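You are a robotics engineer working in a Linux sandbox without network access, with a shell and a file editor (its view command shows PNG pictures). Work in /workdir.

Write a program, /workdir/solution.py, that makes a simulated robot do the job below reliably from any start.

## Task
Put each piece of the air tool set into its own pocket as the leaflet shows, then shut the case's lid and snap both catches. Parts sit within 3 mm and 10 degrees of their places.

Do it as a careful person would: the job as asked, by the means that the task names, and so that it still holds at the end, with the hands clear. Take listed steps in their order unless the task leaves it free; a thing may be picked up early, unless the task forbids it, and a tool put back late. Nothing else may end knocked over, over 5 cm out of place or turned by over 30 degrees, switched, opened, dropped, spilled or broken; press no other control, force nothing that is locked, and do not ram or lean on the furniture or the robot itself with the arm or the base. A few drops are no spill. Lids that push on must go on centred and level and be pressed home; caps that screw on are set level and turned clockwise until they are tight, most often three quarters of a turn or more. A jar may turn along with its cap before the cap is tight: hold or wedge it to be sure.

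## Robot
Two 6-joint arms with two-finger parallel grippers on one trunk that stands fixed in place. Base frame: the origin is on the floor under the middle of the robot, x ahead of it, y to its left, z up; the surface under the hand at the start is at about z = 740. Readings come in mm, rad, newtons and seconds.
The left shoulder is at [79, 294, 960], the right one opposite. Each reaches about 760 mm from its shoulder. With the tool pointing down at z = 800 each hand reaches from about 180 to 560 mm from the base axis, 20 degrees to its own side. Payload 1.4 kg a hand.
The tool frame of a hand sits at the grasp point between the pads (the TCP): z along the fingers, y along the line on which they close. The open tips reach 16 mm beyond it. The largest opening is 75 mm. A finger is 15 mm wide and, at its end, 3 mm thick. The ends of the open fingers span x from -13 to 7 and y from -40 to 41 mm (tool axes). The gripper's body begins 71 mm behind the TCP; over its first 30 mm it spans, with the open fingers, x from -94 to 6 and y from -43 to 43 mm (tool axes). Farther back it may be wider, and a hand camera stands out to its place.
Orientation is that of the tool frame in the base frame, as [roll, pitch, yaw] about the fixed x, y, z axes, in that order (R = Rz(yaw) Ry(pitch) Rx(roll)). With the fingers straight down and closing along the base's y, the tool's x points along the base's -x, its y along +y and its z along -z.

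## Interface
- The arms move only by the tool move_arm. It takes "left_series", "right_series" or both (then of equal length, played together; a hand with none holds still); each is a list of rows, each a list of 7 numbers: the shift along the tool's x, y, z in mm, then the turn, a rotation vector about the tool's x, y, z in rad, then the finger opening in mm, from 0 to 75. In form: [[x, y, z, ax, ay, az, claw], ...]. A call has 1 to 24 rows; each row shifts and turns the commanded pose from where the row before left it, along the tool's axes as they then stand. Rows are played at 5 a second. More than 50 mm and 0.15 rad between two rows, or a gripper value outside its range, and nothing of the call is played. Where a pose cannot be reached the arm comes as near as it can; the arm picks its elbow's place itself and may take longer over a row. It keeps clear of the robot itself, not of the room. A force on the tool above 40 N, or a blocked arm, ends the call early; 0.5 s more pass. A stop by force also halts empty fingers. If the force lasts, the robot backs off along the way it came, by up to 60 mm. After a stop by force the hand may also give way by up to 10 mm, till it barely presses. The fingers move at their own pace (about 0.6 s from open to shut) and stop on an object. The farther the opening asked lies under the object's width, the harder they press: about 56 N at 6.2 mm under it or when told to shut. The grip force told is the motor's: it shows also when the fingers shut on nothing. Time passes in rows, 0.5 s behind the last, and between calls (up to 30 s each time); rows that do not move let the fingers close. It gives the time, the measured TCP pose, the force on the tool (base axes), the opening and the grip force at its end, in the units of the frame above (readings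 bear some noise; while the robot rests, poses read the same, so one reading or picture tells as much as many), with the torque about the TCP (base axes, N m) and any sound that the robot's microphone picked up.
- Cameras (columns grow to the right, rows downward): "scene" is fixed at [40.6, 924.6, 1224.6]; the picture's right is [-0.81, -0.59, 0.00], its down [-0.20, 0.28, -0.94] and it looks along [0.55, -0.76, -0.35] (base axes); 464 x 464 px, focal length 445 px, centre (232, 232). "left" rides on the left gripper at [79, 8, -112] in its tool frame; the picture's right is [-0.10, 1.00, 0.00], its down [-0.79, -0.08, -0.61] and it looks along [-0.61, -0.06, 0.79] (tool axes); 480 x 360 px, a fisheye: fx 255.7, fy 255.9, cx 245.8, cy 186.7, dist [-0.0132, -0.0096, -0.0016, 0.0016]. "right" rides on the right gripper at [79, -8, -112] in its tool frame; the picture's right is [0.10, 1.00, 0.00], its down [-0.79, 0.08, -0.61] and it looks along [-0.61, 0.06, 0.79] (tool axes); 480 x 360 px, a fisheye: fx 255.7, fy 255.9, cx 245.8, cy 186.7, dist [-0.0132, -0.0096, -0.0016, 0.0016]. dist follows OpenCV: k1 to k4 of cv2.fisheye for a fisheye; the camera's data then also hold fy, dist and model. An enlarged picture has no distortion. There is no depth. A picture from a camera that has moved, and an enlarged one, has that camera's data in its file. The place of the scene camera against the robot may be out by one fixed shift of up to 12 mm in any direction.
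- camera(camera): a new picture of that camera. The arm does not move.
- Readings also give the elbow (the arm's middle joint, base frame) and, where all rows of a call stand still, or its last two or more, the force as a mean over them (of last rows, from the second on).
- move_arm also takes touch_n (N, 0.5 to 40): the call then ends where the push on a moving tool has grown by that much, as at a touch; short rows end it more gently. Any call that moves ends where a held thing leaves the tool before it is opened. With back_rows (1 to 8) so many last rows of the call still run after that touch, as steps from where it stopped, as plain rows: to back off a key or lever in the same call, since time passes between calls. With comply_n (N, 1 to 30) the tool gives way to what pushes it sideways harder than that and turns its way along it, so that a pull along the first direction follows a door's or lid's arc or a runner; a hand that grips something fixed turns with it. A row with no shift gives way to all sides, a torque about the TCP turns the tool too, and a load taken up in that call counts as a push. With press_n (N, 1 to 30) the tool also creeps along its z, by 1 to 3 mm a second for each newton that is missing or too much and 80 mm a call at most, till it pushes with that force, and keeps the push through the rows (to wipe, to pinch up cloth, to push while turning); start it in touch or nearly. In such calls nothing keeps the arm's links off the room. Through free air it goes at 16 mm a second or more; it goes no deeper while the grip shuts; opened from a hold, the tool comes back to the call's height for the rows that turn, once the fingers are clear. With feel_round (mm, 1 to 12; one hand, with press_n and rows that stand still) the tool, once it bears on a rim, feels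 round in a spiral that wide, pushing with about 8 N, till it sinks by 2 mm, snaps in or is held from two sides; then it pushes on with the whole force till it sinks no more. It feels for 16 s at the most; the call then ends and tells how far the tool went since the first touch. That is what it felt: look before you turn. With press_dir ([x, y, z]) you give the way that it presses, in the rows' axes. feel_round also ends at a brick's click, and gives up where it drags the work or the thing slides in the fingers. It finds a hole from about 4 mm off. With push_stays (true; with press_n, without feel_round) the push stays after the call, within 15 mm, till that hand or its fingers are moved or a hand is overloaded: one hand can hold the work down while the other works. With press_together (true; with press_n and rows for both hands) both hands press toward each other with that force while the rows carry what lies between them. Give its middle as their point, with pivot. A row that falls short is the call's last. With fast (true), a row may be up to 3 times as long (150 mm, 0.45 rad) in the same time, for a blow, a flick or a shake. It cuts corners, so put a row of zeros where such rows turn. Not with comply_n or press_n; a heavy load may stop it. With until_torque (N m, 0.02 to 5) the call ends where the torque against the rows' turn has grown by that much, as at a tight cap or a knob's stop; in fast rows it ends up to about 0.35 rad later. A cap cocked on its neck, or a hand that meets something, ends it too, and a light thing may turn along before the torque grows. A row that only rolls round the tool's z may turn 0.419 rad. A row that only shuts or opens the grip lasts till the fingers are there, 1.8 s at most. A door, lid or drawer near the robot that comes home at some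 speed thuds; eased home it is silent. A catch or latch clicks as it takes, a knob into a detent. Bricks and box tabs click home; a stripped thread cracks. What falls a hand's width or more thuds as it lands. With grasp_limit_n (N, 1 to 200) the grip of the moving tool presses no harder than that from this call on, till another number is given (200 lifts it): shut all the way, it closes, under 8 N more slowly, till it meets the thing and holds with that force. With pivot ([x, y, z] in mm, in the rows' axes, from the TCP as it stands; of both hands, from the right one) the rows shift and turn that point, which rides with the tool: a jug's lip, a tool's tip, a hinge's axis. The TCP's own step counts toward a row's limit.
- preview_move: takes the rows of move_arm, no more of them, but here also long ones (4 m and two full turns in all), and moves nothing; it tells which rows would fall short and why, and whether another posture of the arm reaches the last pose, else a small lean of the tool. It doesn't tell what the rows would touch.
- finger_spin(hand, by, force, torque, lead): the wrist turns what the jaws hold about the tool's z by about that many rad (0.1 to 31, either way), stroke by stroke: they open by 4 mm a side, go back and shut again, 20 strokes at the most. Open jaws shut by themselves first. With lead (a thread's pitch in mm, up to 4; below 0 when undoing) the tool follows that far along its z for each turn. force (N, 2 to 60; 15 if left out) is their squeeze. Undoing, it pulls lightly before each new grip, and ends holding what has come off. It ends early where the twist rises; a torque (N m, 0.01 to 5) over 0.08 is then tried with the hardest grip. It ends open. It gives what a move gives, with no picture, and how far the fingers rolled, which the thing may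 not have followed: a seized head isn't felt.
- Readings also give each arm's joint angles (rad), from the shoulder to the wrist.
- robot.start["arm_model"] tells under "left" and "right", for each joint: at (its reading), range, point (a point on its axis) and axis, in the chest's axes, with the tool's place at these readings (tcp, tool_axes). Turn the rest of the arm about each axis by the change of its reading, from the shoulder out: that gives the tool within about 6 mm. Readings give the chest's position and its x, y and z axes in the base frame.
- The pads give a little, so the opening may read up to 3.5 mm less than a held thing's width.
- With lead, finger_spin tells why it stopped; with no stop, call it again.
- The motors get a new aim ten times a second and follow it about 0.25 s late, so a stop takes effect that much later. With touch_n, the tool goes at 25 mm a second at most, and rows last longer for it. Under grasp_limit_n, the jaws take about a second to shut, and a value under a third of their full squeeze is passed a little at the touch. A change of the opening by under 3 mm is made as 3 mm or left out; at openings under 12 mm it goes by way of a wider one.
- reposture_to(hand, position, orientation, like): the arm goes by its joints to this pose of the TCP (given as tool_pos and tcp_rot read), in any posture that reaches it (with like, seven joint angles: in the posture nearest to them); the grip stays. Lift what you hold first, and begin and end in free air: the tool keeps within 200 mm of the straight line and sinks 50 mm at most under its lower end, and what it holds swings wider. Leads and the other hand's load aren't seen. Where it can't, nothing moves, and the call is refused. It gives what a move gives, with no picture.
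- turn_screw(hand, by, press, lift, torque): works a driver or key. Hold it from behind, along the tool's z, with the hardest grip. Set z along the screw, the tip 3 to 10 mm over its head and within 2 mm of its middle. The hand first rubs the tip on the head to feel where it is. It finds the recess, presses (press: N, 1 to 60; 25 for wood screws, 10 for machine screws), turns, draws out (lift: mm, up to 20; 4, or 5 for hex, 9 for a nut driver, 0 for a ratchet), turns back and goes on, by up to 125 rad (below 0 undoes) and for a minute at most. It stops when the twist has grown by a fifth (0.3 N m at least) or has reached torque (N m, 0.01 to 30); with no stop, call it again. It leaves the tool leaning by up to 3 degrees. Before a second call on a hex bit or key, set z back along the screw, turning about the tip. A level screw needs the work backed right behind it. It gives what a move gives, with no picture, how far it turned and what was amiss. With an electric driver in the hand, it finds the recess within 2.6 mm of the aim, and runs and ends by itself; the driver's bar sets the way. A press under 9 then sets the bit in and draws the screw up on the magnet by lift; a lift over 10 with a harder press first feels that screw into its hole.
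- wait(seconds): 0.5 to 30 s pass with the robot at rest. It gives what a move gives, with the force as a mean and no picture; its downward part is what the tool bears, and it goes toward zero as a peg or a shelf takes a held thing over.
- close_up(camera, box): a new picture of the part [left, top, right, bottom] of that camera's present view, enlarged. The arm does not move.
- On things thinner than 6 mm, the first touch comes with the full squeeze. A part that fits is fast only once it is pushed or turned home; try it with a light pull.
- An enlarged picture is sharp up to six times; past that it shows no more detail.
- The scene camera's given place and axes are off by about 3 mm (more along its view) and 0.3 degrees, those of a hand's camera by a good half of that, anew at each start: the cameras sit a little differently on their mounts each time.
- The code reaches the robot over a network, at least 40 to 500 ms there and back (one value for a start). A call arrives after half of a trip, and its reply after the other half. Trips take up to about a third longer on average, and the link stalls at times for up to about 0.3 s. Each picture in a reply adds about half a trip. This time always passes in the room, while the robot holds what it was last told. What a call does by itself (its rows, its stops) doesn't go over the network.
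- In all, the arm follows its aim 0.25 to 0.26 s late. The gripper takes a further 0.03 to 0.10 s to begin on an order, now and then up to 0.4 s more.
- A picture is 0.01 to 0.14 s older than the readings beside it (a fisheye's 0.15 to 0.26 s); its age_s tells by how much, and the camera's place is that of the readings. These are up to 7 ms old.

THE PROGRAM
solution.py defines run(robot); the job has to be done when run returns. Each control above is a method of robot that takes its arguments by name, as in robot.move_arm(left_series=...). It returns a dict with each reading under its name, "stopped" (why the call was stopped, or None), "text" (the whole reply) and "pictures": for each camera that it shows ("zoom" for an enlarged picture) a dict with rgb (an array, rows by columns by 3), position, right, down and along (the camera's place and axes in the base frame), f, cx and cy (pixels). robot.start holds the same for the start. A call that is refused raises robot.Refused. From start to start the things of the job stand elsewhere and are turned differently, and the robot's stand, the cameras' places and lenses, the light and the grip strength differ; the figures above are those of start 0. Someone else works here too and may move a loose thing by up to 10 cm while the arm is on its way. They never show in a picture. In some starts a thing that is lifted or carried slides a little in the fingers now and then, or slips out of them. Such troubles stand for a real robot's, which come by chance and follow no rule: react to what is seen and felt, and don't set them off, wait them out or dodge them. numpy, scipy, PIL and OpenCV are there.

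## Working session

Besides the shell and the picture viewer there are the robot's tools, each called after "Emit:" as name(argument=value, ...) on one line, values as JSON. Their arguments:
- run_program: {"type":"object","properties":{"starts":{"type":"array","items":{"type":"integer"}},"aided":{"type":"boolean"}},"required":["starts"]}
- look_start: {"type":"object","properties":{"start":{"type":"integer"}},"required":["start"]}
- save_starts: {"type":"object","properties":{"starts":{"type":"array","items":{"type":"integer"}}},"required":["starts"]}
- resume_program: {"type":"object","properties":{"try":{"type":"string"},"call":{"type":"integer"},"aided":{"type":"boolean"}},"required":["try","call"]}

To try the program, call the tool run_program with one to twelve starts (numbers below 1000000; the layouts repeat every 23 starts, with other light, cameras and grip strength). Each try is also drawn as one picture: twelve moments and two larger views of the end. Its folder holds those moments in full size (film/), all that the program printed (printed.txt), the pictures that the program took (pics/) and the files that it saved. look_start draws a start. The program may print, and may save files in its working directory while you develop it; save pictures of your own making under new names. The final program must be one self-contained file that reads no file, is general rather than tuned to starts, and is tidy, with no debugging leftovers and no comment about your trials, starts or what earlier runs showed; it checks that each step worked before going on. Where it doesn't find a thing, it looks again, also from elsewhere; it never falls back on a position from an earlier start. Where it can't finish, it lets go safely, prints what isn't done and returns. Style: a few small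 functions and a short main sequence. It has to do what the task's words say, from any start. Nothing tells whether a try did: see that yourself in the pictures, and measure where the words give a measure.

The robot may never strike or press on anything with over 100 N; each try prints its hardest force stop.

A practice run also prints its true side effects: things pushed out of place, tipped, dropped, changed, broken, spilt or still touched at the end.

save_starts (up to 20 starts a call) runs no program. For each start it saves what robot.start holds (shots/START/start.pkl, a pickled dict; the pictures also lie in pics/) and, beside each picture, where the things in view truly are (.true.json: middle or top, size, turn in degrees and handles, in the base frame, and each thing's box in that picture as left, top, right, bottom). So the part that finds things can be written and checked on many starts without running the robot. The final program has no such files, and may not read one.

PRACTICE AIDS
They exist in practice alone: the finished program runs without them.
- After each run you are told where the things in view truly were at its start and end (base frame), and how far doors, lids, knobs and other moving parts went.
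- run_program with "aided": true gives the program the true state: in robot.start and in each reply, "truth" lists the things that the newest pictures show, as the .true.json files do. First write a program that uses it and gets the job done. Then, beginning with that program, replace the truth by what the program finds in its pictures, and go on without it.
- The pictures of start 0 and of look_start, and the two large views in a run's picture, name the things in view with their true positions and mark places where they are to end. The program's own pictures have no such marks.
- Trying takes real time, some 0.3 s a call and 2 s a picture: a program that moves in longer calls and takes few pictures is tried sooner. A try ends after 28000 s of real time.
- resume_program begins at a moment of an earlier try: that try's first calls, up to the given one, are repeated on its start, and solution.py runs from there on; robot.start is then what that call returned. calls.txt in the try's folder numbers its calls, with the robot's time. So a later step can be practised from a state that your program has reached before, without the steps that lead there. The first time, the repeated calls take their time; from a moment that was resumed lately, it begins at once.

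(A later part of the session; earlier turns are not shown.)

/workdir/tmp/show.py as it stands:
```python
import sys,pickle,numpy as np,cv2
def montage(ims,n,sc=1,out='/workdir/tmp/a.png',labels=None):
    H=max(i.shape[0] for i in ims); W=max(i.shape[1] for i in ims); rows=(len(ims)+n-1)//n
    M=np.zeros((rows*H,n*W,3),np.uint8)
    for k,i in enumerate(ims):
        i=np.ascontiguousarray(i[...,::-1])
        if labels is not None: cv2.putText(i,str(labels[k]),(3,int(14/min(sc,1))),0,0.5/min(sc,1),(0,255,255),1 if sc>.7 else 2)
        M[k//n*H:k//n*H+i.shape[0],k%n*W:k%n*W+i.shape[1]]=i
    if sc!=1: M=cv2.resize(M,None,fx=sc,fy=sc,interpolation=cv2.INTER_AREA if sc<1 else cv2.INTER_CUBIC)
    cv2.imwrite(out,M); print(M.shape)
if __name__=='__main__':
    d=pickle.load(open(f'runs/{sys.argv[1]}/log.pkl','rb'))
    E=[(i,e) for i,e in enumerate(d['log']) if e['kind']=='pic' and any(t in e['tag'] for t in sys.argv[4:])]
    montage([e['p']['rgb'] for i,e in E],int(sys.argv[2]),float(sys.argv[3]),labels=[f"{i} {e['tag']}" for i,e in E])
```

```bash
cd /workdir && cat src/i_lid.py src/j_main.py; cat build.py; cat dev/hook.py
```

```text
# ---------------------------------------------------------------- the lid and its catches

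TAB_PINCH = 12      # newtons, light enough for the tab to pivot
AJAR = 8            # degrees


def lid_strain(site, arm):
    """How awkward it is for an arm to swing the lid by its tab; infinite where it cannot."""
    room = min(arm.room(arm.inverse(site.tab_pose(angle))) for angle in np.linspace(0, LID_OPEN, 10))
    return 1 / room if room > 0.02 else np.inf


def lid_arms(site):
    return sorted(site.arms, key=lambda arm: lid_strain(site, arm))


def sight_tab(site, arm):
    """How far the tab shows from where the arm expects it."""
    lid = site.case @ lid_frame(site.lid)
    view = arm.look(apply(lid, TAB), 45)
    seen, met = max((fit(view, TAB_AND_RIM, lid @ pose(shift), (2, 2, 1, 0.5, 0.5, 1.5), (4, *SPANS))
                     for shift in block((-5, 0, 5), (-4, 4), (-2, 3))), key=lambda entry: entry[1])
    return np.clip(apply(seen, TAB) - apply(lid, TAB), -8, 8) * (met > 0.75)


def take_lid(site, arm):
    arm.opening, site.tab_miss = 75, 0
    relocate_case(site, arm)
    T, over_rim = site.tab_pose(site.lid), X * (-4 if site.lid else 0)
    travel(site, arm, T @ pose(over_rim - Z * 35))
    for deeper in (0, 5):
        site.tab_miss = sight_tab(site, arm)
        aim = pose(site.tab_miss) @ T @ pose(Z * deeper)
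        arm.follow([arm.inverse(aim @ pose(over_rim - Z * back)) for back in (24, 12, 0)], 6, still=1)
        for _ in range(3):
            if distance(arm.tool, aim) > 2.5:
                arm.nudge(0.8 * (aim - arm.tool)[:3, 3])
        arm.jaws(0, grasp_limit_n=TAB_PINCH)
        if abs(arm.gap - TAB_WIDTH) < 4:
            site.holder = arm
            return
        arm.jaws(75)
        arm.line(T @ pose(over_rim - Z * 35), 8, still=1)
    raise Trouble('the jaws missed the tab of the lid')


def check_tab(arm):
    if arm.gap < TAB_WIDTH - 6:
        raise Trouble('the tab of the lid slipped out of the jaws')


def swing_lid(site, angle):
    """Swing the held lid to an angle; the last of its way down is slow."""
    if angle < AJAR < site.lid:
        swing_lid(site, AJAR)
    arm, angles = site.holder, np.linspace(site.lid, angle, 15)
    park(site, site.other(arm))
    stopped = arm.follow([arm.inverse(site.tab_pose(a)) for a in angles[1:]], 1.5 if angle < AJAR else 12, still=1)
    reached = min(angles, key=lambda a: distance(site.tab_pose(a), arm.tool))
    short = stopped and abs(reached - angle) > 5
    site.lid = max(reached if short else angle, 0)
    check(short and stopped)
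    check_tab(arm)


def in_the_way(site, way):
    """The loose parts that the case would meet in being drawn that far."""
    passed = [blend(site.case, site.supposing(way).case, step / 8) for step in range(1, 9) if way != site.drawn]
    return [part for part in site.loose
            if any(TRAY.apart(apply(inv(case) @ part.pose, part.kind.skin)) < 3 for case in passed)]


def can_draw(site, arm, way):
    """Whether an arm can still work the lid with the case drawn that far, and nothing lies in the way."""
    trial = site.supposing(way)
    return way == site.drawn or (
        trial.case[0, 3] > 400 and lid_strain(trial, arm) < np.inf and not in_the_way(site, way))


def haul(arm, goal):
    """Drag what the jaws hold toward a pose, with the jaws kept level and as far as the arm can go; then ease off."""
    for _ in range(20):
        lag, twisted = apply(goal, PINCH) - apply(arm.tool, PINCH), twist(inv(arm.tool) @ goal)[3:] * (1, 0, 1)
        if norm(lag[:2]) < 6 or arm.nudge(np.clip(0.7 * lag, -10, 10), 0.7 * twisted):
            break
    arm.run(list(np.linspace(arm.command, arm.motors, 12)), still=1)


def draw_case(site, way):
    """Slide the case by the tab of its lid till it is drawn that far; 0 puts it back in its place."""
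    arm, trial = site.holder, replace(site.supposing(way), steep=True)
    if way == site.drawn or not can_draw(site, arm, way):
        return
    swing_lid(site, AJAR)       # the soft arm dips as it pushes, and must not bear down on the case
    arm.jaws(0, grasp_limit_n=40)
    site.drawn, site.steep, goal = max(way, site.drawn), True, trial.tab_pose(AJAR)
    if way:
        arm.line(goal, 4, still=2)
    haul(arm, goal)
    check_tab(arm)
    site.drawn = way
    site.move_case(pose((apply(arm.tool, PINCH) - apply(goal, PINCH)) * (1, 1, 0)) @ trial.case)
    check(arm.line(site.tab_pose(AJAR), 6, grasp_limit_n=TAB_PINCH))


def leave_lid(site):
    arm, site.holder, site.steep = site.holder, None, bool(site.drawn)
    arm.jaws(75)
    arm.line(arm.tool @ pose(Z * -35) if site.lid else pose((-10, 0, 45)) @ arm.tool, 8)


def open_lid(site):
    draw_case(site, 0)
    swing_lid(site, LID_OPEN)
    leave_lid(site)


def shut_lid(site):
    if site.lid:
        take_lid(site, lid_arms(site)[0])
        draw_case(site, 0)
        swing_lid(site, -2.5)
        leave_lid(site)


def snap(site, arm, catch):
    """Push a catch's lever up and home with the flat of the shut fingers."""
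    shut_lid(site)
    relocate_case(site, arm)
    if site.lid:
        raise Trouble('the lid is not shut')
    fingers = turned(Y, -np.interp(site.case[0, 3], (410, 460), (28, 38))) @ hand((0, 0, 0), -90 * arm.sign)
    at = lambda x, z: site.case @ catch @ pose((x, 0, z)) @ fingers @ pose((1, 0, -16))
    arm.jaws(0)
    travel(site, arm, at(-45, 40))
    arm.lower(at(-45, 7))
    arm.follow([arm.inverse(at(x, z)) for x, z in ((-28, 8), (-17, 14), (-4, 21))], 4, still=2)
    for _ in range(4):
        if not arm.clicked:
            arm.nudge(4 * site.case[:3, 0])
    snapped = arm.clicked
    arm.line(at(-30, 55), 8)
    arm.opening = 75
    if not snapped:
        raise Trouble('a catch did not click')

# ---------------------------------------------------------------- the job

def put_away(site, arm, way):
    """Put the load down at the end of a way, or of the next best one that the grip allows."""
    part = arm.load
    for way, margin in itertools.product(WAYS[WAYS.index(way):], (0.5, -2)):
        option = chooser(site, part, way)(replace(arm.grasp, hold=inv(arm.grip), margin=margin), np.inf)
        if option and way == POCKET:
            insert(site, arm, option[1])
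            arm.jaws(75)
            return confirm(site, arm, part)
        if option:
            return set_down(site, arm, option[1])
    raise Trouble(f'no place to put the {part.kind.name} down')


def transfer(site, parts, ways):
    """Move one of the parts along the best of the ways that any can take. Gives whether there was such a way."""
    for way, part in itertools.product(ways, parts):
        grasp = best_grasp(site, part, way)
        if grasp:
            if fetch(site, part, grasp):
                put_away(site, grasp.arm, way)
            return True
    return False


def within_reach(site, part):
    return any(can_take(site, part, grasp) for _, grasp in grasps(site, part))


def way_out(site, part, holders):
    """How to get at a part behind the case with some reach to spare: (holder, lid angle, draw, way), or None."""
    best, least = None, np.inf
    stages = (15, 0), (2, 0), (2, FULL_DRAW / 2), (2, FULL_DRAW)
    for (angle, draw), way, holder in itertools.product(stages, WAYS[1:3], holders):
        trial = site.supposing(draw, lid=angle, holder=holder)
        grasp = least > 3 and can_draw(site, holder, draw) and best_grasp(trial, part, way)
        if grasp and (cost := strain(grasp.arm, part.pose @ grasp.hold) + site.whim()) < least - 0.5:
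            best, least = (holder, angle, draw, way), cost
    return best


def fetch_from_behind(site, part):
    """With the lid lowered by one hand, let the other bring out a part and all others that the lid is in the way of.

    Gives whether that may help.
    """
    holders, hindering = lid_arms(site)[::-1 if site.stalls % 2 else 1], in_the_way(site, FULL_DRAW)
    cleared = replace(site, loose=[other for other in site.loose if other not in hindering])
    plan = way_out(cleared, part, holders)
    if plan and plan[2] and transfer(site, hindering, WAYS[1:3]):
        return True
    plan = way_out(site, part, holders) if hindering else plan
    if not plan:
        return False
    blocked = [other for other in site.loose if other is not part and not within_reach(site, other)]
    take_lid(site, plan[0])
    for _ in range(3):
        holder, angle, draw, way = plan
        draw_case(site, draw)
        swing_lid(site, angle)
        transfer(site, [part], [way])
        plan = part in site.loose and way_out(site, part, [holder])
        if not plan:
            break
    for other in blocked * 2:
        if other in site.loose:
            transfer(site, [other], [way])
    open_lid(site)
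    relocate_case(site, holder)
    return True


def peek(site):
    take_lid(site, lid_arms(site)[0])
    swing_lid(site, 15)
    look_behind(site, site.other(site.holder))
    open_lid(site)


def search(site, kind):
    """Look for a missing part: round where it last was, then standing anywhere, then lying anywhere."""
    missing, tiles = site.missing(kind), block((300, 480, 660), range(-540, 541, 180), [TABLE + 10])
    steps = [lambda: survey(site, -150), lambda: peek(site), lambda: survey(site, 100), lambda: hunt(site, kind, tiles)]
    lost = [part for part in site.handled if part.kind is kind and part not in site.loose + site.packed]
    if lost:
        last = np.array([*lost[-1].middle[:2], site.floor(lost[-1].middle) + 8])
        foam = apply(site.case, block((-55, 0, 55), (-105, -35, 35, 105), [8]))
        near, foam = (sorted(points, key=lambda point: norm(point - last)) for points in (tiles, foam))
        steps = [lambda: inspect(site, kind, last), lambda: hunt(site, kind, [last, *near[:4]]),
                 lambda: any(inspect(site, kind, spot) for spot in foam if norm(spot - last) < 200),
                 lambda: hunt(site, kind, near[4:9]), *steps]
    for step in steps:
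        step()
        if site.missing(kind) < missing:
            site.handled = [part for part in site.handled if part not in lost[-1:]]
            return
    raise Trouble(f'the {kind.name} was not found')


def advance(site, kind):
    """Bring a part of the kind into its pocket, or one step nearer to it."""
    if site.missing(kind):
        return search(site, kind)
    parts = [part for part in site.loose if part.kind is kind]
    parts = [part for part in parts if not part.stands] or parts
    part = parts[0]
    crowd = [other for other in site.loose
             if other is not part and norm(other.middle - part.middle) < kind.radius + other.kind.radius + 25]
    if not (transfer(site, parts, WAYS) or part.stands and fetch_from_behind(site, part)
            or transfer(site, crowd, WAYS[1:])):
        inward = unit((site.nearest_arm(part.middle).base - part.middle) * (1, 1, 0))
        part.pose = pose(6 * inward) @ part.pose        # from close by it may look nearer


def pack(site, kind):
    for _ in range(6 + 4 * len(kind.seats)):
        if site.counts()[kind]:
            advance(site, kind)
    if site.counts()[kind]:
        raise Trouble(f'the {kind.name} cannot be brought to its pocket')


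def pack_again(site):
    """Look at every pocket, and put right what has come out of place."""
    review(site)
    for kind in KINDS:
        pack(site, kind)


def recover(site):
    """Get the hands clear and empty, the case's place known and, while there is more to pack, the lid open."""
    if site.holder and site.holder.gap < TAB_WIDTH - 6:
        leave_lid(site)
        site.lid = LID_OPEN
    for arm in site.free_arms():
        if arm.tool[2, 3] < TABLE + 120:
            arm.line(raised(arm.tool, 50), 8)
    if not site.holder:
        relocate_case(site, min(site.arms, key=lambda arm: distance(arm.tool, site.case)))
    for arm in site.arms:
        if arm.load:
            put_away(site, arm, WAYS[1])
    if not site.holder and not site.lid and any(site.counts().values()):
        take_lid(site, lid_arms(site)[0])
    if site.holder:
        open_lid(site)


def insist(site, step, *args):
    """Do a step, trying again after trouble. Gives whether it is done."""
    for attempt in range(7):
        try:
            if attempt and site.home is not None:
                recover(site)
            step(site, *args)
            return True
        except Trouble as trouble:
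            print(f'Setback: {trouble}.')
    return False


def withdraw(site):
    """Let go of everything and take the hands away, as far as that can be done."""
    with contextlib.suppress(Trouble):
        if site.holder or any(arm.load for arm in site.arms):
            recover(site)
    for arm in site.arms:
        with contextlib.suppress(Trouble):
            if arm.load:
                arm.line(raised(arm.tool, TABLE - arm.tool[2, 3]), 5, touch_n=15)
                release(arm)
            if arm is site.holder:
                leave_lid(site)
            if site.case is not None:
                park(site, arm)


def run(robot):
    site = Site([Arm(robot, side) for side in ('left', 'right')])
    steps = [('find the case', calibrate), ('find the parts', survey),
             *((f'pack the {kind.name}', pack, kind) for kind in KINDS),
             ('check the pockets', pack_again), ('shut the lid', shut_lid),
             *((f'snap the {arm.side} catch', snap, arm, catch) for arm, catch in zip(site.arms, CATCHES))]
    while steps and insist(site, *steps[0][1:]):
        del steps[0]
    withdraw(site)
    print('Not done: ' + ', '.join(step[0] for step in steps) if steps else 'The case is packed, shut and snapped.')
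"""build.py final | build.py dev NAME (runs dev/NAME.py:run with logging)"""
import sys,glob
src=''.join(open(f).read() for f in sorted(glob.glob('/workdir/src/*.py'))).rstrip()+'\n'
open('/workdir/dev/main.py','w').write(src)
if len(sys.argv)>1 and sys.argv[1]=='final': open('/workdir/solution.py','w').write(src)
elif len(sys.argv)>2:
    open('/workdir/solution.py','w').write(f"import sys\nsys.path.insert(0,'/workdir/dev')\nfrom {sys.argv[2]} import run\n")
print(src.count('\n'),'lines')
"""dev-only logging round main"""
import sys,pickle,time,traceback; sys.path.insert(0,'/workdir/dev')
import numpy as np, main
from numpy.linalg import inv,norm
np.set_printoptions(precision=1,suppress=True,linewidth=200)
LOG=[]; F=None; STATE={}
def say(*a,show=False):
    global F
    if F is None: F=open('notes.txt','w')
    s=' '.join(f'{v:.2f}' if isinstance(v,(float,np.floating)) else str(v) for v in a)
    F.write(f"[{STATE.get('n',0)}] {s}\n"); F.flush()
    if show: print(s)
class Spy:
    def __init__(s,robot): s._r=robot; s.start=robot.start; s.Refused=robot.Refused; STATE.update(n=0,pic=0,last=robot.start); LOG.append(dict(kind='start',start=robot.start))
    def __getattr__(s,name):
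        f=getattr(s._r,name)
        def g(**kw):
            if STATE['n']>STATE.get('maxn',1100) or time.process_time()>1100: raise KeyboardInterrupt('BUDGET')
            r=f(**kw); STATE['n']+=1
            if r.get('pictures'): STATE['pic']+=1
            if name=='reposture_to': say('REPOSTURE',kw['position'],r[kw['hand']+'_tool_pos'],r['stopped'])
            if name=='move_arm':
                STATE['last']=r
                LOG.append(dict(kind='move',n=STATE['n'],kw=kw,r={k:v for k,v in r.items() if k!='pictures'}))
                extra=[l for l in r['text'].split('\n') if not l.startswith(('time','left_','right_','chest','left joints','right joints'))]
                if extra or r['stopped']: say('   reply:',r['stopped'],extra)
            if r.get('truth'): STATE['truth']=r['truth']
            return r
        return g
_look=main.Arm.look
def look(self,*a,**k):
    v=_look(self,*a,**k); v.pic=STATE['pic']
    LOG.append(dict(kind='look',n=STATE['n'],pic=v.pic,side=self.side,camera=v.camera,tool=self.tool,gap=self.gap,motors=self.motors,command=self.command,play=self.play,errors=self.errors,
        picture={k:x for k,x in v.picture.items() if k!='rgb'},truth=STATE.get('truth'),tag=STATE.get('tag') or sys._getframe(1).f_code.co_name,load=(self.load.kind.name,self.grip) if self.load else None))
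    return v
main.Arm.look=look
def scene(robot,box=None):
    r=robot.camera(camera='scene') if box is None else robot.close_up(camera='scene',box=box)
    return r['pictures']['scene' if box is None else 'zoom']
def scene_at(robot,point,radius):
    if 'scene' not in STATE: STATE['scene']=robot.start.get('pictures',{}).get('scene') or scene(robot)
    p=STATE['scene']; v=main.View(p,main.camera_pose(p)); c=v.project(np.array(point,float)); h=max(20,p['f']*radius/np.linalg.norm(point-v.eye))
    c=np.clip(c,h,464-h); return scene(robot,[int(x) for x in np.r_[c-h,c+h]])
def wrap(fn):
    def run(robot):
        t=time.time()
        try: fn(Spy(robot))
        except BaseException: s=traceback.format_exc(); say(s); print(s.strip().split("\n")[-1][:200])
        finally:
            pickle.dump(LOG,open('log.pkl','wb')); say('real',time.time()-t,'cpu',time.process_time(),'calls',STATE['n'],'pics',STATE['pic'],show=True)
    return run

import copy,os,glob
def checkpoint(site,name):
    robots=[a.robot for a in site.arms]
    for a in site.arms: a.robot=None
    pickle.dump((site,STATE['n']),open(f'ck_{name}.pkl','wb'))
    for a,r in zip(site.arms,robots): a.robot=r
    say('checkpoint',name,STATE['n'])
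def restore(robot,run,name):
    site,n=pickle.load(open(sorted(glob.glob(f'/workdir/runs/{run}*/ck_{name}.pkl'),key=len)[0],'rb')); STATE['n']=n
    site.handled=getattr(site,'handled',[]); STATE['maxn']=n+500
    for a in site.arms: a.robot=robot; a.sinks=getattr(a,'sinks',1.0)
    if site.home is None: site.home=site.case
    for p in site.loose+site.packed+site.handled+[a.load for a in site.arms if a.load]: p.kind=next(k for k in main.KINDS if k.name==p.kind.name)
    for a in site.arms:
        if a.load: a.grasp.kind=next(k for k in main.KINDS if k.name==a.grasp.kind.name)
    return site

def trace(name,fmt,before=None):
    if not hasattr(main,name): return
    f=getattr(main,name)
    def g(*a,**k):
        if before: before(*a,**k)
        r=f(*a,**k)
        if fmt: fmt(r,*a,**k)
        return r
    setattr(main,name,g)
deg=np.degrees
def tw(T): t=main.twist(T); return np.r_[t[:3],deg(t[3:])]
def truth(name,near=None):
    ts=[t for t in STATE.get('truth') or [] if name in t['name']]
    return min(ts,key=lambda t:0 if near is None else norm(np.array(t['centre'])-near)) if ts else None
def true_in_case(part):
    c=truth('air tool case') or STATE.get('truecase'); STATE['truecase']=c; t=truth(part.kind.name,part.middle)
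    if not(c and t): return ''
    return f"TRUE {np.array(t['centre'])-c['centre']-[0,0,12]} yaw {t['yaw']+90:.0f} tilt {t['tilt']} case {c['centre'][:2]} {c['yaw']}"
_fit=main.fit
def fit(view,shape,guess,*a,**k):
    T,m=_fit(view,shape,guess,*a,**k); name=next((x.name for x in main.KINDS if x.shape is shape),'case' if shape is None else 'other')
    LOG.append(dict(kind='fit',n=STATE['n'],pic=STATE['pic'],name=name,T=T,guess=guess,met=m,caller=sys._getframe(1).f_code.co_name)); STATE['met']=float(m); STATE['fits']=STATE.get('fits',[])+[m]; return T,m
main.fit=fit
def _b(arm,*a,**k):
    STATE['fits']=[]
    if k.get('fresh'): STATE['nom']=arm.grip
trace('see_load',lambda r,arm,*a,**k: say('  load pic',STATE['pic'],'met',float(max(STATE['fits'])),'n',len(STATE['fits']),'gap',arm.gap,'grip',tw(arm.grip@STATE.get('hold',np.eye(4)))),_b)
def _sp(r,site,view):
    arm=next((a for a in site.arms if a.load),None)
    if not arm or 'place' not in STATE: return
    place=STATE['place']; P=inv(r)@arm.tool@arm.grip; m=tw(inv(place)@P)
    say('    case met',STATE['met'],'miss',m,'z',P[2,3],'znom',(inv(r)@arm.tool@STATE['nom'])[2,3],'mid',main.apply(P,arm.load.kind.shape.middle),true_in_case(arm.load)[:48])
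trace('case_in',_sp)
def _ins(site,arm,place): STATE['place']=inv(site.case)@place; T=place@inv(arm.grip); say(' INSERT yaw',round(main.heading(T@main.turned(main.Z,180))),'pitch',round(main.tilt(T))-180,'q',arm.inverse(T).round(2).tolist(),'z',STATE['place'][2,3])
trace('insert',None,_ins)
trace('set_down',None,lambda site,grasp,place: say(' SET DOWN',place[:2,3],main.heading(place),'tilt',round(main.tilt(place))))
def _pick(site,part,grasp):
    STATE['hold']=grasp.hold; T=part.pose@grasp.hold
    say('PICK',part.kind.name,grasp.arm.side,part.middle,'z0',part.pose[2,3]-740,'yaw',round(main.heading(T@main.turned(main.Z,180))),'pitch',round(np.degrees(np.arctan2(T[2,0],-T[2,2]))),'tilt',round(main.tilt(part.pose)),'w',grasp.width,'t',STATE['last'].get('time'))
trace('pick',None,_pick)
trace('look_again',lambda r,site,arm,part: say('  again pic',STATE['pic'],part.kind.name,r and (part.middle-STATE['was'][0],round(main.heading(part.pose)-STATE['was'][1]))),lambda site,arm,part: STATE.update(was=(part.middle,main.heading(part.pose))))

def _seat(r,site,arm,part):
    f=LOG[-1]; say('  SEATED' if part in site.packed else '  NOT SEATED','pic',STATE['pic'],part.kind.name,'met',float(f['met']),tw(inv(f['guess'])@f['T'])[[0,1,5]],'mid',main.apply(part.seat,part.kind.shape.middle),true_in_case(part)[:48])
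trace('confirm',_seat)
trace('survey',lambda r,site,*a,**k: say('SURVEY pic',STATE['pic'],a,k,'missing',[(x.name,n-sum(p.kind is x for p in site.loose)) for x,n in site.counts().items() if n>sum(p.kind is x for p in site.loose)]))
trace('relocate_case',lambda r,site,arm: say('RELOCATE pic',STATE['pic'],arm.side,'met',STATE['met'],site.case[:2,3],main.heading(site.case)))
trace('swing_lid',None,lambda site,a,*_: say('SWING',site.holder.side,site.lid,a,'gap',site.holder.gap))
trace('draw_case',lambda r,site,way: say('DRAWN',site.drawn,'of',way,site.case[:2,3],'true',(truth('air tool case') or {}).get('centre')))
trace('snap',lambda r,*a: say('SNAPPED'))
trace('judge',lambda r,site,views,kind,spot: say('JUDGE pic',STATE['pic'],kind.name,spot,r,STATE.pop('F',''),'loose',[(p.middle,round(main.tilt(p.pose))) for p in site.loose if p.kind is kind and not p.stands],'TRUE',(truth(kind.name,spot) or {}).get('centre'),(truth(kind.name,spot) or {}).get('tilt')))
trace('fallen_poses',lambda r,*a: STATE.update(F=[(round(float(m),2),round(main.tilt(T))) for m,T in r[:3]]))
trace('suspects',lambda r,site,view,kind,centre,reach: say('SUSPECTS pic',STATE['pic'],kind.name,centre,STATE.pop('F',''),r))
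def _ck(name):
    def f(site,*a,**k):
        STATE['site']=site; checkpoint(site,str(STATE['n']))
    return f
trace('advance',None,_ck('a')); trace('recover',None,_ck('r')); trace('shut_lid',None,_ck('s')); trace('review',None,_ck('v'))
main.print=lambda *a: say('>>',*a,show=True)
trace('sight_tab',lambda r,site,arm: say('TAB pic',STATE['pic'],arm.side,r,'met',float(max(STATE['fits']))),lambda *a: STATE.update(fits=[]))
```

```bash
cd /workdir && ls runs/053_start87* | head; ls runs/053_start87*/pics | head -5; head -c 1500 runs/053_start87*/calls.txt; cat dev/t_full.py; cat dev/t_slip.py; cat dev/rep.py; cat n
```

```text
calls.txt
ck_117.pkl
ck_171.pkl
ck_188.pkl
ck_204.pkl
ck_221.pkl
ck_236.pkl
ck_259.pkl
ck_284.pkl
ck_290.pkl
000_left.json
000_left.png
000_right.json
000_right.png
000_scene.json
1 0.2 s camera
2 4.2 s move_arm
3 7.1 s move_arm
4 7.3 s close_up
5 7.8 s close_up
6 11.8 s move_arm
7 12.0 s close_up
8 15.4 s move_arm
9 15.6 s close_up
10 18.8 s move_arm
11 19.0 s close_up
12 22.4 s move_arm
13 22.6 s close_up
14 27.0 s move_arm
15 27.2 s close_up
16 30.6 s move_arm
17 30.8 s close_up
18 35.0 s move_arm
19 35.2 s close_up
20 39.5 s move_arm
21 39.8 s close_up
22 44.4 s move_arm
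23 44.6 s close_up
24 50.7 s move_arm
25 55.3 s move_arm
26 55.5 s close_up
27 55.9 s close_up
28 61.6 s move_arm
29 61.8 s close_up
30 67.2 s move_arm
31 67.5 s close_up
32 73.9 s move_arm
33 74.1 s close_up
34 79.3 s move_arm
35 79.5 s close_up
36 84.8 s move_arm
37 85.0 s close_up
38 89.2 s move_arm
39 89.4 s close_up
40 94.7 s move_arm
41 94.9 s close_up
42 101.0 s move_arm
43 101.2 s close_up
44 106.3 s move_arm
45 106.5 s close_up
46 117.2 s move_arm
47 120.4 s move_arm
48 120.6 s close_up
49 121.0 s close_up
50 121.3 s close_up
51 123.6 s move_arm
52 123.8 s close_up
53 124.2 s close_up
54 124.5 s close_up
55 126.8 s move_arm
56 127.0 s close_up
57 127.4 s close_up
58 127.7 s close_up
59 131.7 s move_arm
60 134.8 s move_arm
61 135.0 s close_up
62 135.6 s close_up
63 135.9 s close_up
64 138.2 s move_arm
65 138.4 s close_up
66 138.8 s close_up
67 139.1 s close_up
68 141.4 s move_arm
69 141.6 s close_up
70 142.0 s close_up
71 142.3 s close_up
72 172.8 s move_arm
73 177.6 s move_arm
74 177.8 s close_up
75 181.2 s move_arm
76 181.3 s close_up
77 185.4 s move_arm
78 187.3 s move_afrom hook import *
run=wrap(main.run)
"""whole job, with the jaws opened in mid-path now and then"""
from hook import *
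from main import *
import main
_travel=main.travel; S={'n':0}
def travel(site,arm,T,park_other=True):
    if 'rng' not in S and site.home is not None: S['rng']=np.random.default_rng(int(abs(site.case[:2,3]).sum()*100))
    if arm.load and S['n']<5 and arm.load.kind.name not in S and not site.holder and S['rng'].uniform()<(0.25 if 'conn' in arm.load.kind.name else 0.55):
        S['n']+=1; S[arm.load.kind.name]=1; rng=S['rng']
        park(site,site.other(arm)); path=[arm.q]+route(site,arm,arm.inverse(T),25)
        fine=np.vstack([np.linspace(a,b,max(2,int(stride(a,b)/12)),endpoint=False) for a,b in zip(path,path[1:])]+path[-1:])
        k=int(len(fine)*rng.uniform(.2,1)); arm.follow(list(fine[1:k+1])); part,arm.load=arm.load,None
        arm.opening=min(arm.gap+14,75); arm.follow(list(fine[k:k+6])); part.pose=arm.tool@arm.grip
        say('FORCED DROP',part.kind.name,part.middle)
        raise Trouble(f'the {part.kind.name} was let go')
    return _travel(site,arm,T,park_other)
main.travel=travel
run=wrap(main.run)
"""replay helpers: L=Log('018'); v=L.view(pic)"""
import sys,glob,pickle,os; sys.path[:0]=['/workdir/dev','/workdir/tmp']
from main import *; import main
from show import montage
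np.set_printoptions(precision=1,suppress=True,linewidth=200)
def kind_of(name): return next(k for k in KINDS if name in k.name or k.name in name)
def tw(T): t=twist(T); return np.r_[t[:3],np.degrees(t[3:])]
class Log:
    def __init__(s,run):
        s.dir=sorted(glob.glob(f'/workdir/runs/{run}*'),key=len)[0]; s.log=pickle.load(open(s.dir+'/log.pkl','rb'))
        s.files=sorted((f for f in glob.glob(s.dir+'/pics/*.png') if not os.path.basename(f).startswith('000')),key=lambda f:int(os.path.basename(f).split('_')[0]))
        n=int(open(s.dir+'/notes.txt').read().split()[-1]); s.files=s.files[len(s.files)-n:]
        s.looks={e['pic']:e for e in s.log if e['kind']=='look'}
    def view(s,pic,load=False):
        e=s.looks[pic]; p=dict(e['picture']); p['rgb']=np.ascontiguousarray(cv2.imread(s.files[pic-1])[...,::-1])
        solids=PALM[:1]+[f for solid in FINGER for f in both_fingers(solid,e['gap'])]
        sc=[(Shape(*((BLACK,x) for x in solids)),e['tool'])]
        if load and e['load']: sc.append((kind_of(e['load'][0]).shape,e['tool']@e['load'][1]))
        return View(p,e['camera'],sc)
    def fits(s,pic): return [e for e in s.log if e['kind']=='fit' and e['pic']==pic]
def draw(v,items,scale=2):
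    im=cv2.resize(v.picture['rgb'],None,fx=scale,fy=scale,interpolation=cv2.INTER_CUBIC)
    for shape,T,*c in items:
        pts=FOAM_EDGES[0] if shape is None else shape if isinstance(shape,np.ndarray) else shape.edges(apply(inv(T),v.eye))[0]
        for u in (v.project(apply(T,pts))+.5)*scale: 
            if abs(u).max()<5000: cv2.circle(im,tuple(int(x) for x in u),1,c[0] if c else (0,255,0),-1)
    return im
#!/bin/sh
# n RUN [from] [to] : notes without routine lines
awk -F'[][]' -v a=${2:-0} -v b=${3:-99999} '$2+0>=a && $2+0<=b && /^\[/' $(ls -d /workdir/runs/$1* | head -1)/notes.txt | grep -v -e checkpoint ${X:+-e "$X"} | sed 's/  */ /g' | cut -c1-${W:-150}
```

```bash
cd /workdir && cat src/c_vision.py
```

```text
# ---------------------------------------------------------------- pictures

SPANS = 3, 2, 1.2, 0.8, 0.5     # how far a fit looks for edges, round by round


class View:
    """A picture, the true pose of its camera and the things known to stand in the way, as (shape, pose)."""

    def __init__(self, picture, camera, screens=()):
        self.picture, self.screens = picture, list(screens)
        self.camera, self.eye = camera, camera[:3, 3]
        self.rgb = cv2.GaussianBlur(picture['rgb'].astype(np.float32), (0, 0), 0.7)
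        self.size, self.wood = np.array(self.rgb.shape[1::-1]), table_colour(self.rgb)

    def project(self, points):
        """Pixel indices of points; those behind the camera fall far outside."""
        lens = self.picture
        local = apply(inv(self.camera), points)
        flat = local[..., :2] / np.maximum(local[..., 2:], 1e-3)
        if 'dist' in lens:
            angle = np.arctan2(norm(local[..., :2], axis=-1), local[..., 2])[..., None]
            flat = unit(local[..., :2]) * angle * np.polyval([*lens['dist'][::-1], 1], angle ** 2)
        return flat * (lens['f'], lens.get('fy', lens['f'])) + (lens['cx'] - 0.5, lens['cy'] - 0.5)

    def shows(self, points, margin=0):
        """Which of the points lie in the picture with nothing known before them."""
        pixels, rays = self.project(points), unit(points - self.eye)
        shown = ((pixels > margin) & (pixels < self.size - 1 - margin)).all(-1)
        for shape, T in self.screens:
            offset = apply(T, shape.middle) - self.eye
            near = shown & ((rays @ offset) ** 2 > offset @ offset - shape.radius ** 2)
            if near.any():
                shown[near] = shape.cast(apply(inv(T), self.eye), apply(inv(T), points[near]))[1] > 0.99
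        return shown

    def flatten(self, frame, reach, scale):
        """The picture laid on a frame's xy plane, rows along x, and where it is valid."""
        xs, ys = (np.arange(-int(r * scale), int(r * scale) + 1) / scale for r in reach)
        points = apply(frame, np.stack(np.broadcast_arrays(xs[:, None], ys, 0), -1))
        pixels = np.clip(self.project(points), -9, 9999).astype(np.float32)
        spacing = norm(np.diff(pixels[len(xs) // 2, len(ys) // 2:][:2], axis=0))
        smooth = cv2.GaussianBlur(self.rgb, (0, 0), spacing * 0.35) if spacing > 1.8 else self.rgb
        image = cv2.remap(smooth, pixels, None, cv2.INTER_LINEAR, borderMode=cv2.BORDER_REPLICATE)
        seen = self.shows(points[::3, ::3].reshape(-1, 3)).reshape(points[::3, ::3].shape[:2])
        seen = seen.repeat(3, 0).repeat(3, 1)[:len(xs), :len(ys)].astype(np.uint8)
        return image, cv2.erode(seen, np.ones((5, 5))) > 0

    def unveiled(self):
        """The view with haze evened out, so that parts show through the lid."""
        view = View(self.picture, self.camera, self.screens)
        small = cv2.resize(self.picture['rgb'], None, fx=0.25, fy=0.25, interpolation=cv2.INTER_AREA)
        ground = cv2.resize(cv2.medianBlur(small, 21), self.size.tolist()).astype(np.float32) + 1
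        view.rgb = np.clip(self.wood * (1 + 1.8 * (self.rgb / ground - 1)), 0, 255).astype(np.float32)
        return view

    def bare(self, case):
        """The view with the foam and its pockets tinted like the table, so that what lies on them stands out."""
        view, labels = View(self.picture, self.camera, self.screens), np.zeros(self.rgb.shape[:2], np.uint8)
        for index, outline in enumerate(FOAM_OUTLINES):
            corners = np.clip(self.project(apply(case, prism(outline, 0, 0))), -4000, 4000)
            cv2.fillPoly(labels, [np.round(corners * 8).astype(np.int32)], 2 if index else 1, shift=3)
        colours = [np.median(self.rgb[labels == i], 0) if i and i in labels else self.wood for i in range(3)]
        view.rgb = (self.wood + 8) * (self.rgb + 8) / (cv2.GaussianBlur(np.float32(colours)[labels], (0, 0), 1.2) + 8)
        view.rgb = np.float32(np.maximum(view.rgb - 8, 0))
        return view

    def edge_offsets(self, pixels, normals, span, white):
        """How far along each normal the best edge lies, in pixels, and how distinct it is.

        With white, only a rise to the foam's brightness counts as an edge.
        """
        steps = np.arange(-int(2 * span) - 4, int(2 * span) + 5) / 2
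        spots = (pixels[:, None] + steps[:, None] * normals[:, None]).transpose(2, 0, 1)[::-1]
        line = np.stack([map_coordinates(self.rgb[..., c], spots, order=1, mode='nearest') for c in range(3)], -1)
        change, steps = line[:, 4:] - line[:, :-4], steps[2:-2]
        if white:
            level = np.percentile(line.min(2), 90)
            strength = change[..., 1] / (0.2 * level) * ramp(line[:, 4:].min(2) / level, 0.4, 0.6)
        else:
            strength = norm(change, axis=2) / (0.12 * norm(line[:, 2:-2], axis=2) + 6)
        peaks = (strength[:, 1:-1] >= strength[:, 2:]) & (strength[:, 1:-1] >= strength[:, :-2])
        merit = peaks * np.tanh(strength[:, 1:-1] / 2) * np.exp(-0.7 * (steps[1:-1] / span) ** 2)
        rows, best = np.arange(len(pixels)), merit.argmax(1) + 1
        before, peak, after = (strength[rows, best + i] for i in (-1, 0, 1))
        offsets = steps[best] + np.clip(0.25 * (before - after) / np.minimum(before - 2 * peak + after, -1e-6), -1, 1)
        return offsets, ramp(peak, 0.3, 1) * (merit.max(1) > 0)


def fit(view, shape, guess, slack, spans=(2.5, 1.5, 1, 0.7, 0.5), yaw=0):
    """Refine the pose of a shape (None for the foam) on its edges; gives the pose and the share of edges met.

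    slack is how far the guess may be off, in mm and degrees: along and about its own axes, turned by yaw.
    """
    centre = pose(shape.middle if shape else (0, 0, 0)) @ turned(Z, yaw)
    slack = np.r_[slack[:3], np.radians(slack[3:])]
    moved = lambda x: guess @ centre @ pose(x[:3] * slack[:3], x[3:] * slack[3:]) @ inv(centre)
    x, met = np.zeros(6), 0.0
    for span in spans:
        T = moved(x)
        points, tangents, normals = shape.edges(apply(inv(T), view.eye)) if shape else FOAM_EDGES
        shown = view.shows(apply(T, points + normals), 4) & view.shows(apply(T, points - normals), 4)
        if shown.sum() < 25:
            return T, 0.0
        points, tangents, normals = points[shown], tangents[shown], normals[shown]
        pixels, ahead, beside = (view.project(apply(T, points + way * 0.1)) for way in (0, tangents, normals))
        across = unit(ahead - pixels)[:, ::-1] * (1, -1)
        across *= np.sign(np.sum(across * (beside - pixels), 1))[:, None]
        scale = np.median(norm(beside - pixels, axis=1)) * 10
        offsets, weights = view.edge_offsets(pixels, across, max(span * scale, 1.5), white=not shape)
        miss = lambda x: (np.sum((view.project(apply(moved(x), points)) - pixels) * across, 1) - offsets) / scale
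        slopes = np.array([(miss(x + 0.01 * axis) - miss(x)) / 0.01 for axis in np.eye(6)]).T
        for _ in range(4):
            errors = miss(x)
            trust = slopes.T * weights / (1 + (3 * errors / span) ** 2) * 1500 / len(points)
            x = x - np.linalg.solve(trust @ slopes + np.eye(6), trust @ errors + x)
        met = np.mean(weights * (abs(miss(x)) < 0.3 + 0.6 / scale))
    return moved(x), met


def spot_case(view, guess, reach, yaws, sizes):
    """Rough pose of the case, from the best match of the foam's pattern round the guess."""
    scale = 0.4
    image, seen = view.flatten(guess, np.add(reach, (150, 200)), scale)
    light = image.min(2)
    level = 0.8 * np.percentile(light[seen], 100 - 2.2e5 / light.size)
    white = np.where(light > level, 1, -1).astype(np.float32) * seen
    matches = []
    for yaw, size in itertools.product(yaws, sizes):
        stamp = np.zeros((121, 161), np.float32)
        layers = [(FOAM_OUTLINES[0] * 1.15, -1), (FOAM_OUTLINES[0], 1)] + [(o, -1) for o in FOAM_OUTLINES[1:]]
        for outline, value in layers:
            corners = (outline @ turned(Z, yaw)[:2, :2].T * size * scale)[:, ::-1] + (80, 60)
            cv2.fillPoly(stamp, [np.round(corners * 8).astype(np.int32)], value, shift=3)
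        _, score, _, (col, row) = cv2.minMaxLoc(cv2.matchTemplate(white, stamp / size, cv2.TM_CCORR))
        matches.append((score, yaw, size, *(np.array([row + 60.5, col + 80.5]) - np.array(white.shape) / 2) / scale))
    _, yaw, size, x, y = max(matches)
    T = guess @ pose((x, y, 0)) @ turned(Z, yaw)
    T[:3, 3] = view.eye + (T[:3, 3] - view.eye) / size
    return T


def fit_case(view, guess, spans=(3, 2, 1, 0.7, 0.5)):
    return fit(view, None, guess, (20, 20, 20, 6, 6, 6), spans)


def foam_brightness(view, case):
    """How bright the foam shows against the table; a shut lid dims it."""
    points = apply(case, FOAM_EDGES[0] + 2 * FOAM_EDGES[2])
    cols, rows = view.project(points[view.shows(points)]).astype(int).T
    return np.percentile(view.rgb[rows, cols, 1], 65) / view.wood[1]


# ---------------------------------------------------------------- telling the parts from the table

STAMP = 105     # side of a template, in pixels


def table_colour(rgb):
    pixels = rgb[::4, ::4].reshape(-1, 3) + 1
    warm, red = np.log(pixels[:, 0] / pixels[:, 2]), np.log(pixels[:, 0] / pixels[:, 1])
    wooden = (warm > 0.15) & (warm < 0.8) & (red < 0.35) & (pixels[:, 0] > 70)
    return np.median(pixels[wooden] if wooden.sum() > 200 else pixels, 0)


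def colour_maps(image, wood):
    """How black, blue, brassy and grey each pixel is, against the table's colour."""
    level = np.log((image + 8) / (wood + 8))
    warm = level[..., 0] - level[..., 2]
    blue, brass = ramp(-warm, 0.7, 1.1), ramp(warm, 0.2, 0.5)
    black = ramp(-level.mean(2), 0.65, 1) * (1 - blue) * (1 - brass)
    return np.dstack([black, blue, brass, ramp(-warm, 0.12, 0.28) * (1 - blue) * (1 - black)]).astype(np.float32)


def edge_map(image, full):
    """Edges as vectors at twice their angle, of length 1 from the contrast full on."""
    gx, gy = (cv2.Sobel(image, cv2.CV_32F, *order) / 8 for order in ((1, 0), (0, 1)))
    cosine, sine = (np.einsum('ijk->ij', product) for product in (gx * gx - gy * gy, 2 * gx * gy))
    size = np.hypot(cosine, sine) + 1e-9
    return np.dstack([cosine, sine]) * (ramp(np.sqrt(size), full / 4, full) / size)[..., None]


def picture_maps(view, frame, reach, scale):
    """The four colour maps and the two edge maps of a square on a frame's plane."""
    image, seen = view.flatten(frame, (reach, reach), scale)
    return np.dstack([colour_maps(image, view.wood), edge_map(np.log(image + 15), 0.1)]) * seen[..., None]


def stamp(shape, T, eye, scale):
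    """Weights that score picture_maps for a posed shape; T and the eye are in the maps' frame."""
    solids = [apply(T, solid) for solid in shape.solids]
    labels = np.full((STAMP, STAMP), 9, np.uint8)
    for i in np.argsort([-norm(solid.mean(0) - eye) for solid in solids]):
        flat = (eye + (solids[i] - eye) * eye[2] / (eye[2] - solids[i][:, 2:]))[:, 1::-1] * scale + STAMP // 2
        label = GREY if shape.colours[i] == CHROME else int(shape.colours[i])
        cv2.fillConvexPoly(labels, cv2.convexHull(np.round(flat * 8).astype(np.int32)), label, shift=3)
    layers = (labels[..., None] == np.arange(5)).astype(np.float32)
    edges = edge_map(cv2.GaussianBlur(layers, (0, 0), 0.7), 0.3)
    inner, outer = (cv2.dilate(np.float32(labels < 9), np.ones((size, size))) for size in (5, 13))
    rim = (outer - inner)[..., None] / np.sum(outer - inner)
    areas = np.sqrt(np.bincount(labels.ravel())[:4], dtype=np.float32)
    return np.dstack([layers[..., :4] / (areas * areas.sum() + 1) - rim, edges / np.sum(edges ** 2)]) / 2


def matches(view, shape, poses, play):
    """(score, pose) for each of the poses, which share their middle and may shift across the line of sight by play."""
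    middle = apply(poses[0], shape.middle)
    frame = pose(middle)
    frame[:3, :3] = np.linalg.svd((middle - view.eye)[None])[2][::-1].T
    reach = shape.radius + 0.6 * play + 8
    scale = (STAMP // 2 + 0.01) / reach
    spectrum = fft.rfft2(picture_maps(view, frame, reach, scale), axes=(0, 1))
    shifts = fft.fftfreq(STAMP) * STAMP / scale
    allowed = np.hypot(shifts[:, None], shifts) <= play
    for T in poses:
        weights = fft.rfft2(stamp(shape, inv(frame) @ T, apply(inv(frame), view.eye), scale), axes=(0, 1))
        scores = fft.irfft2(np.einsum('ijk,ijk->ij', spectrum, weights.conj()), (STAMP, STAMP))
        row, col = np.unravel_index(np.where(allowed, scores, -1).argmax(), scores.shape)
        yield scores[row, col], pose(frame[:3, :2] @ shifts[[row, col]]) @ T


def match(view, shape, poses, play):
    return max(matches(view, shape, poses, play), key=merit_of)


def swivelled(shape, T, axis, degrees):
    """A pose turned round the shape's middle, about an axis of the base frame."""
    middle = apply(T, shape.middle)
    return pose(middle) @ turned(axis, degrees) @ pose(-middle) @ T


def grounded(shape, T, eye, floor):
    """A pose slid along the line of sight until the shape rests at a height."""
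    ray = apply(T, shape.middle) - eye
    return pose(ray * (floor - apply(T, shape.points)[:, 2].min()) / ray[2]) @ T


def track(view, part):
    """The pose of a part that is thought to lie within some mm of where it did, and the share of its edges met."""
    shape, lean = part.kind.shape, 0.3 if part.stands else 4
    slack = (5, 5, 4, lean, lean, 6 if part.kind.period else 0.1)
    guesses = part.pose, match(view, shape, [part.pose], 14)[1]
    return max((fit(view, shape, guess, slack, SPANS) for guess in guesses), key=lambda entry: entry[1])


def best_heading(view, kind, stance, spot, floor):
    """The best (score, pose) of a kind that rests in a stance on a floor and shows near a spot."""
    T = grounded(kind.shape, pose(spot - apply(stance, kind.shape.middle)) @ stance, view.eye, floor)
    yaws = np.arange(0, 360 if 1 < tilt(stance) < 179 else kind.period or 1, kind.yaw_step)
    score, T = match(view, kind.shape, [swivelled(kind.shape, T, Z, yaw) for yaw in yaws], 0.5 * kind.radius + 6)
    return score, grounded(kind.shape, T, view.eye, floor)


def likely_spots(view, centre, reach, kinds):
    """The (kind, spot) in a level square where black, blue, brass and edges lie together in enough amounts."""
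    maps = picture_maps(view, pose(centre), reach, 1)
    amounts = cv2.blur(np.dstack([maps[..., :3], norm(maps[..., 4:], axis=2)]), (3, 3))[::3, ::3]
    for kind in kinds:
        sigma, needs = 0.65 * kind.radius, np.r_[kind.areas, 30 * kind.radius]
        near = (cv2.GaussianBlur(amounts, (0, 0), sigma / 3) * 2 * np.pi * sigma ** 2 / (needs + 1))[..., needs > 60]
        merit = np.prod(near / (near + 0.6), 2)
        peaks = merit == cv2.dilate(merit, np.ones((int(sigma / 3) * 2 + 1,) * 2))
        for row, col in np.argwhere(peaks & (near.min(2) > 0.07)):
            yield kind, centre + (3 * row - reach, 3 * col - reach, 0)


def candidates(view, centre, reach, kinds):
    """Where in a square of the table the kinds may lie the right way up, as (score, kind, pose, view)."""
    for kind, spot in likely_spots(view, np.array([*centre[:2], TABLE]), reach, kinds):
        score, T = best_heading(view, kind, pose(), spot, TABLE)
        if score > 0.25:
            yaws = np.linspace(-0.5, 0.5, 5) * kind.yaw_step if kind.period else [0]
            score, T = match(view, kind.shape, [swivelled(kind.shape, T, Z, yaw) for yaw in yaws], 8)
            yield score, kind, grounded(kind.shape, T, view.eye, TABLE), view


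def overlap(a, b):
    """Whether two parts seem to lie in the same place."""
    return (a.kind.shape.apart(apply(inv(a.pose), [b.middle])) < 10
            or b.kind.shape.apart(apply(inv(b.pose), [a.middle])) < 10 or norm(a.middle - b.middle) < 25)


def identify(found, parts, counts):
    """The further parts that best explain the candidates, with no more of a kind in all than counts allows."""
    ranked, known = [], list(parts)
    for score, kind, T, view in found:
        if score > 0.3:
            seen, met = fit(view, kind.shape, T, (5, 5, 2, 0.3, 0.3, 10 if kind.period else 0.3))
            if met > 0.45 and score + met > 1.05:
                rank = (score + met) * (kind.areas.sum() + 100) ** 0.12
                ranked.append((rank, Part(kind, raised(seen, T[2, 3] - seen[2, 3]))))
    for _, part in sorted(ranked, key=merit_of, reverse=True):
        if sum(p.kind is part.kind for p in known) < counts[part.kind] and not any(overlap(part, p) for p in known):
            known.append(part)
    return known[len(parts):]


def recognise(looks, counts, known=()):
    """The known parts and the others in looks, each a (view, centre, reach). A find is blanked out to show more."""
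    parts = list(known)
    while looks:
        kinds = [kind for kind in KINDS if sum(part.kind is kind for part in parts) < counts[kind]]
        new = identify([found for look in looks for found in candidates(*look, kinds)], parts, counts)
        looks = [look for look in looks if kinds and any(norm(part.middle - look[1]) < 1.4 * look[2] for part in new)]
        for view, _, _ in looks:
            view.screens += [(part.kind.shape, part.pose) for part in new]
        parts += new
    return parts


def agreed(views, shape, poses, play):
    """The best (score, pose) in all views together, moved to where their lines of sight to it meet."""
    found = max(zip(*(matches(view, shape, poses, play) for view in views)), key=lambda row: sum(map(merit_of, row)))
    middles = [apply(T, shape.middle) for _, T in found]
    rays = [unit(middle - view.eye) for view, middle in zip(views, middles)]
    trusts = [1.001 * np.eye(3) - np.outer(ray, ray) for ray in rays]
    meeting = np.linalg.solve(sum(trusts), sum(trust @ middle for trust, middle in zip(trusts, middles)))
    return np.mean([score for score, _ in found]), pose(meeting - middles[0]) @ found[0][1]


def settle(views, kind, T):
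    """Turn and shift a pose any way until it suits the views best. Gives (merit, pose)."""
    shape, mets = kind.shape, []
    score, T = agreed(views, shape, [T], 22)
    for step in (20, 20, 10, 10):
        turns = [swivelled(shape, T, axis, angle) for axis in (X, Y, Z) for angle in (-step, step)]
        score, T = agreed(views, shape, [T] + turns, 8)
    for view in views:
        seen, met = fit(view, shape, T, (3, 3, 3, 5, 5, 5), SPANS)
        T, mets = pose(apply(T, shape.middle) - apply(seen, shape.middle)) @ seen, mets + [met]
    roll = np.degrees(np.arctan2(T[2, 0], T[2, 2])) if kind.rolls else 0
    return score + np.mean(mets), swivelled(shape, T, T[:3, 1], roll)


def shows_through(view, case, shape, T):
    """The share of the foam's edges that show although a shape at that pose would hide them."""
    sides = np.array([apply(case, FOAM_EDGES[0] + way * FOAM_EDGES[2]) for way in (1.5, -1.5)])
    hidden = shape.cast(apply(inv(T), view.eye), apply(inv(T), sides.reshape(-1, 3)))[1] < 1
    sides = sides[:, hidden.reshape(2, -1).all(0)]
    cols, rows = view.project(sides[:, view.shows(sides[0], 9)]).round().astype(int).transpose(2, 0, 1)
    foam, pocket = view.rgb[..., 1].take(rows * view.size[0] + cols, mode='clip')
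    return np.sum((foam > 0.8 * view.wood[1]) & (pocket < 0.7 * foam)) / (len(foam) + 5)


def fallen_poses(views, case, kind, spots, tries):
    """How a part may lie in any posture near the spots, each a (point, floor), as (merit, pose), the best first.

    Of the rough matches, no more than tries in one place are followed up.
    """
    bare, found, chosen = [view.bare(case) for view in views], [], []
    doubt = lambda T: np.mean([shows_through(view, case, kind.shape, T) for view in views])
    for view, (spot, floor) in itertools.product(bare, spots):
        leanings = [turned(X, angle) for angle in (30, 60, 120) if floor > TABLE and kind.period <= 60]
        found += [best_heading(view, kind, stance, spot, floor) for stance in kind.stances + leanings]
    found = [(score - 0.4 * doubt(T), Part(kind, T)) for score, T in found if score > 0.15]
    for _, part in sorted(found, key=merit_of, reverse=True):
        if sum(norm(part.middle - other.middle) < 25 for other in chosen) < tries:
            chosen.append(part)
    settled = [settle(bare, kind, part.pose) for part in chosen[:16]]
    return sorted(((merit - 0.7 * doubt(T), T) for merit, T in settled), key=merit_of, reverse=True)


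def shows_seated(view, part, case):
    """The share of a packed part's edges that show where they belong."""
    view = View(view.picture, view.camera, view.screens + [(TRAY, case)])
    slack = (1, 1, 0.005, 0.01, 0.01, 1 if part.kind.period else 0.01)
    seen, met = fit(view, part.kind.shape, part.pose, slack, (2, 1.2, 0.8, 0.5))
    return met if distance(seen, part.pose) < 3 else 0.0
```

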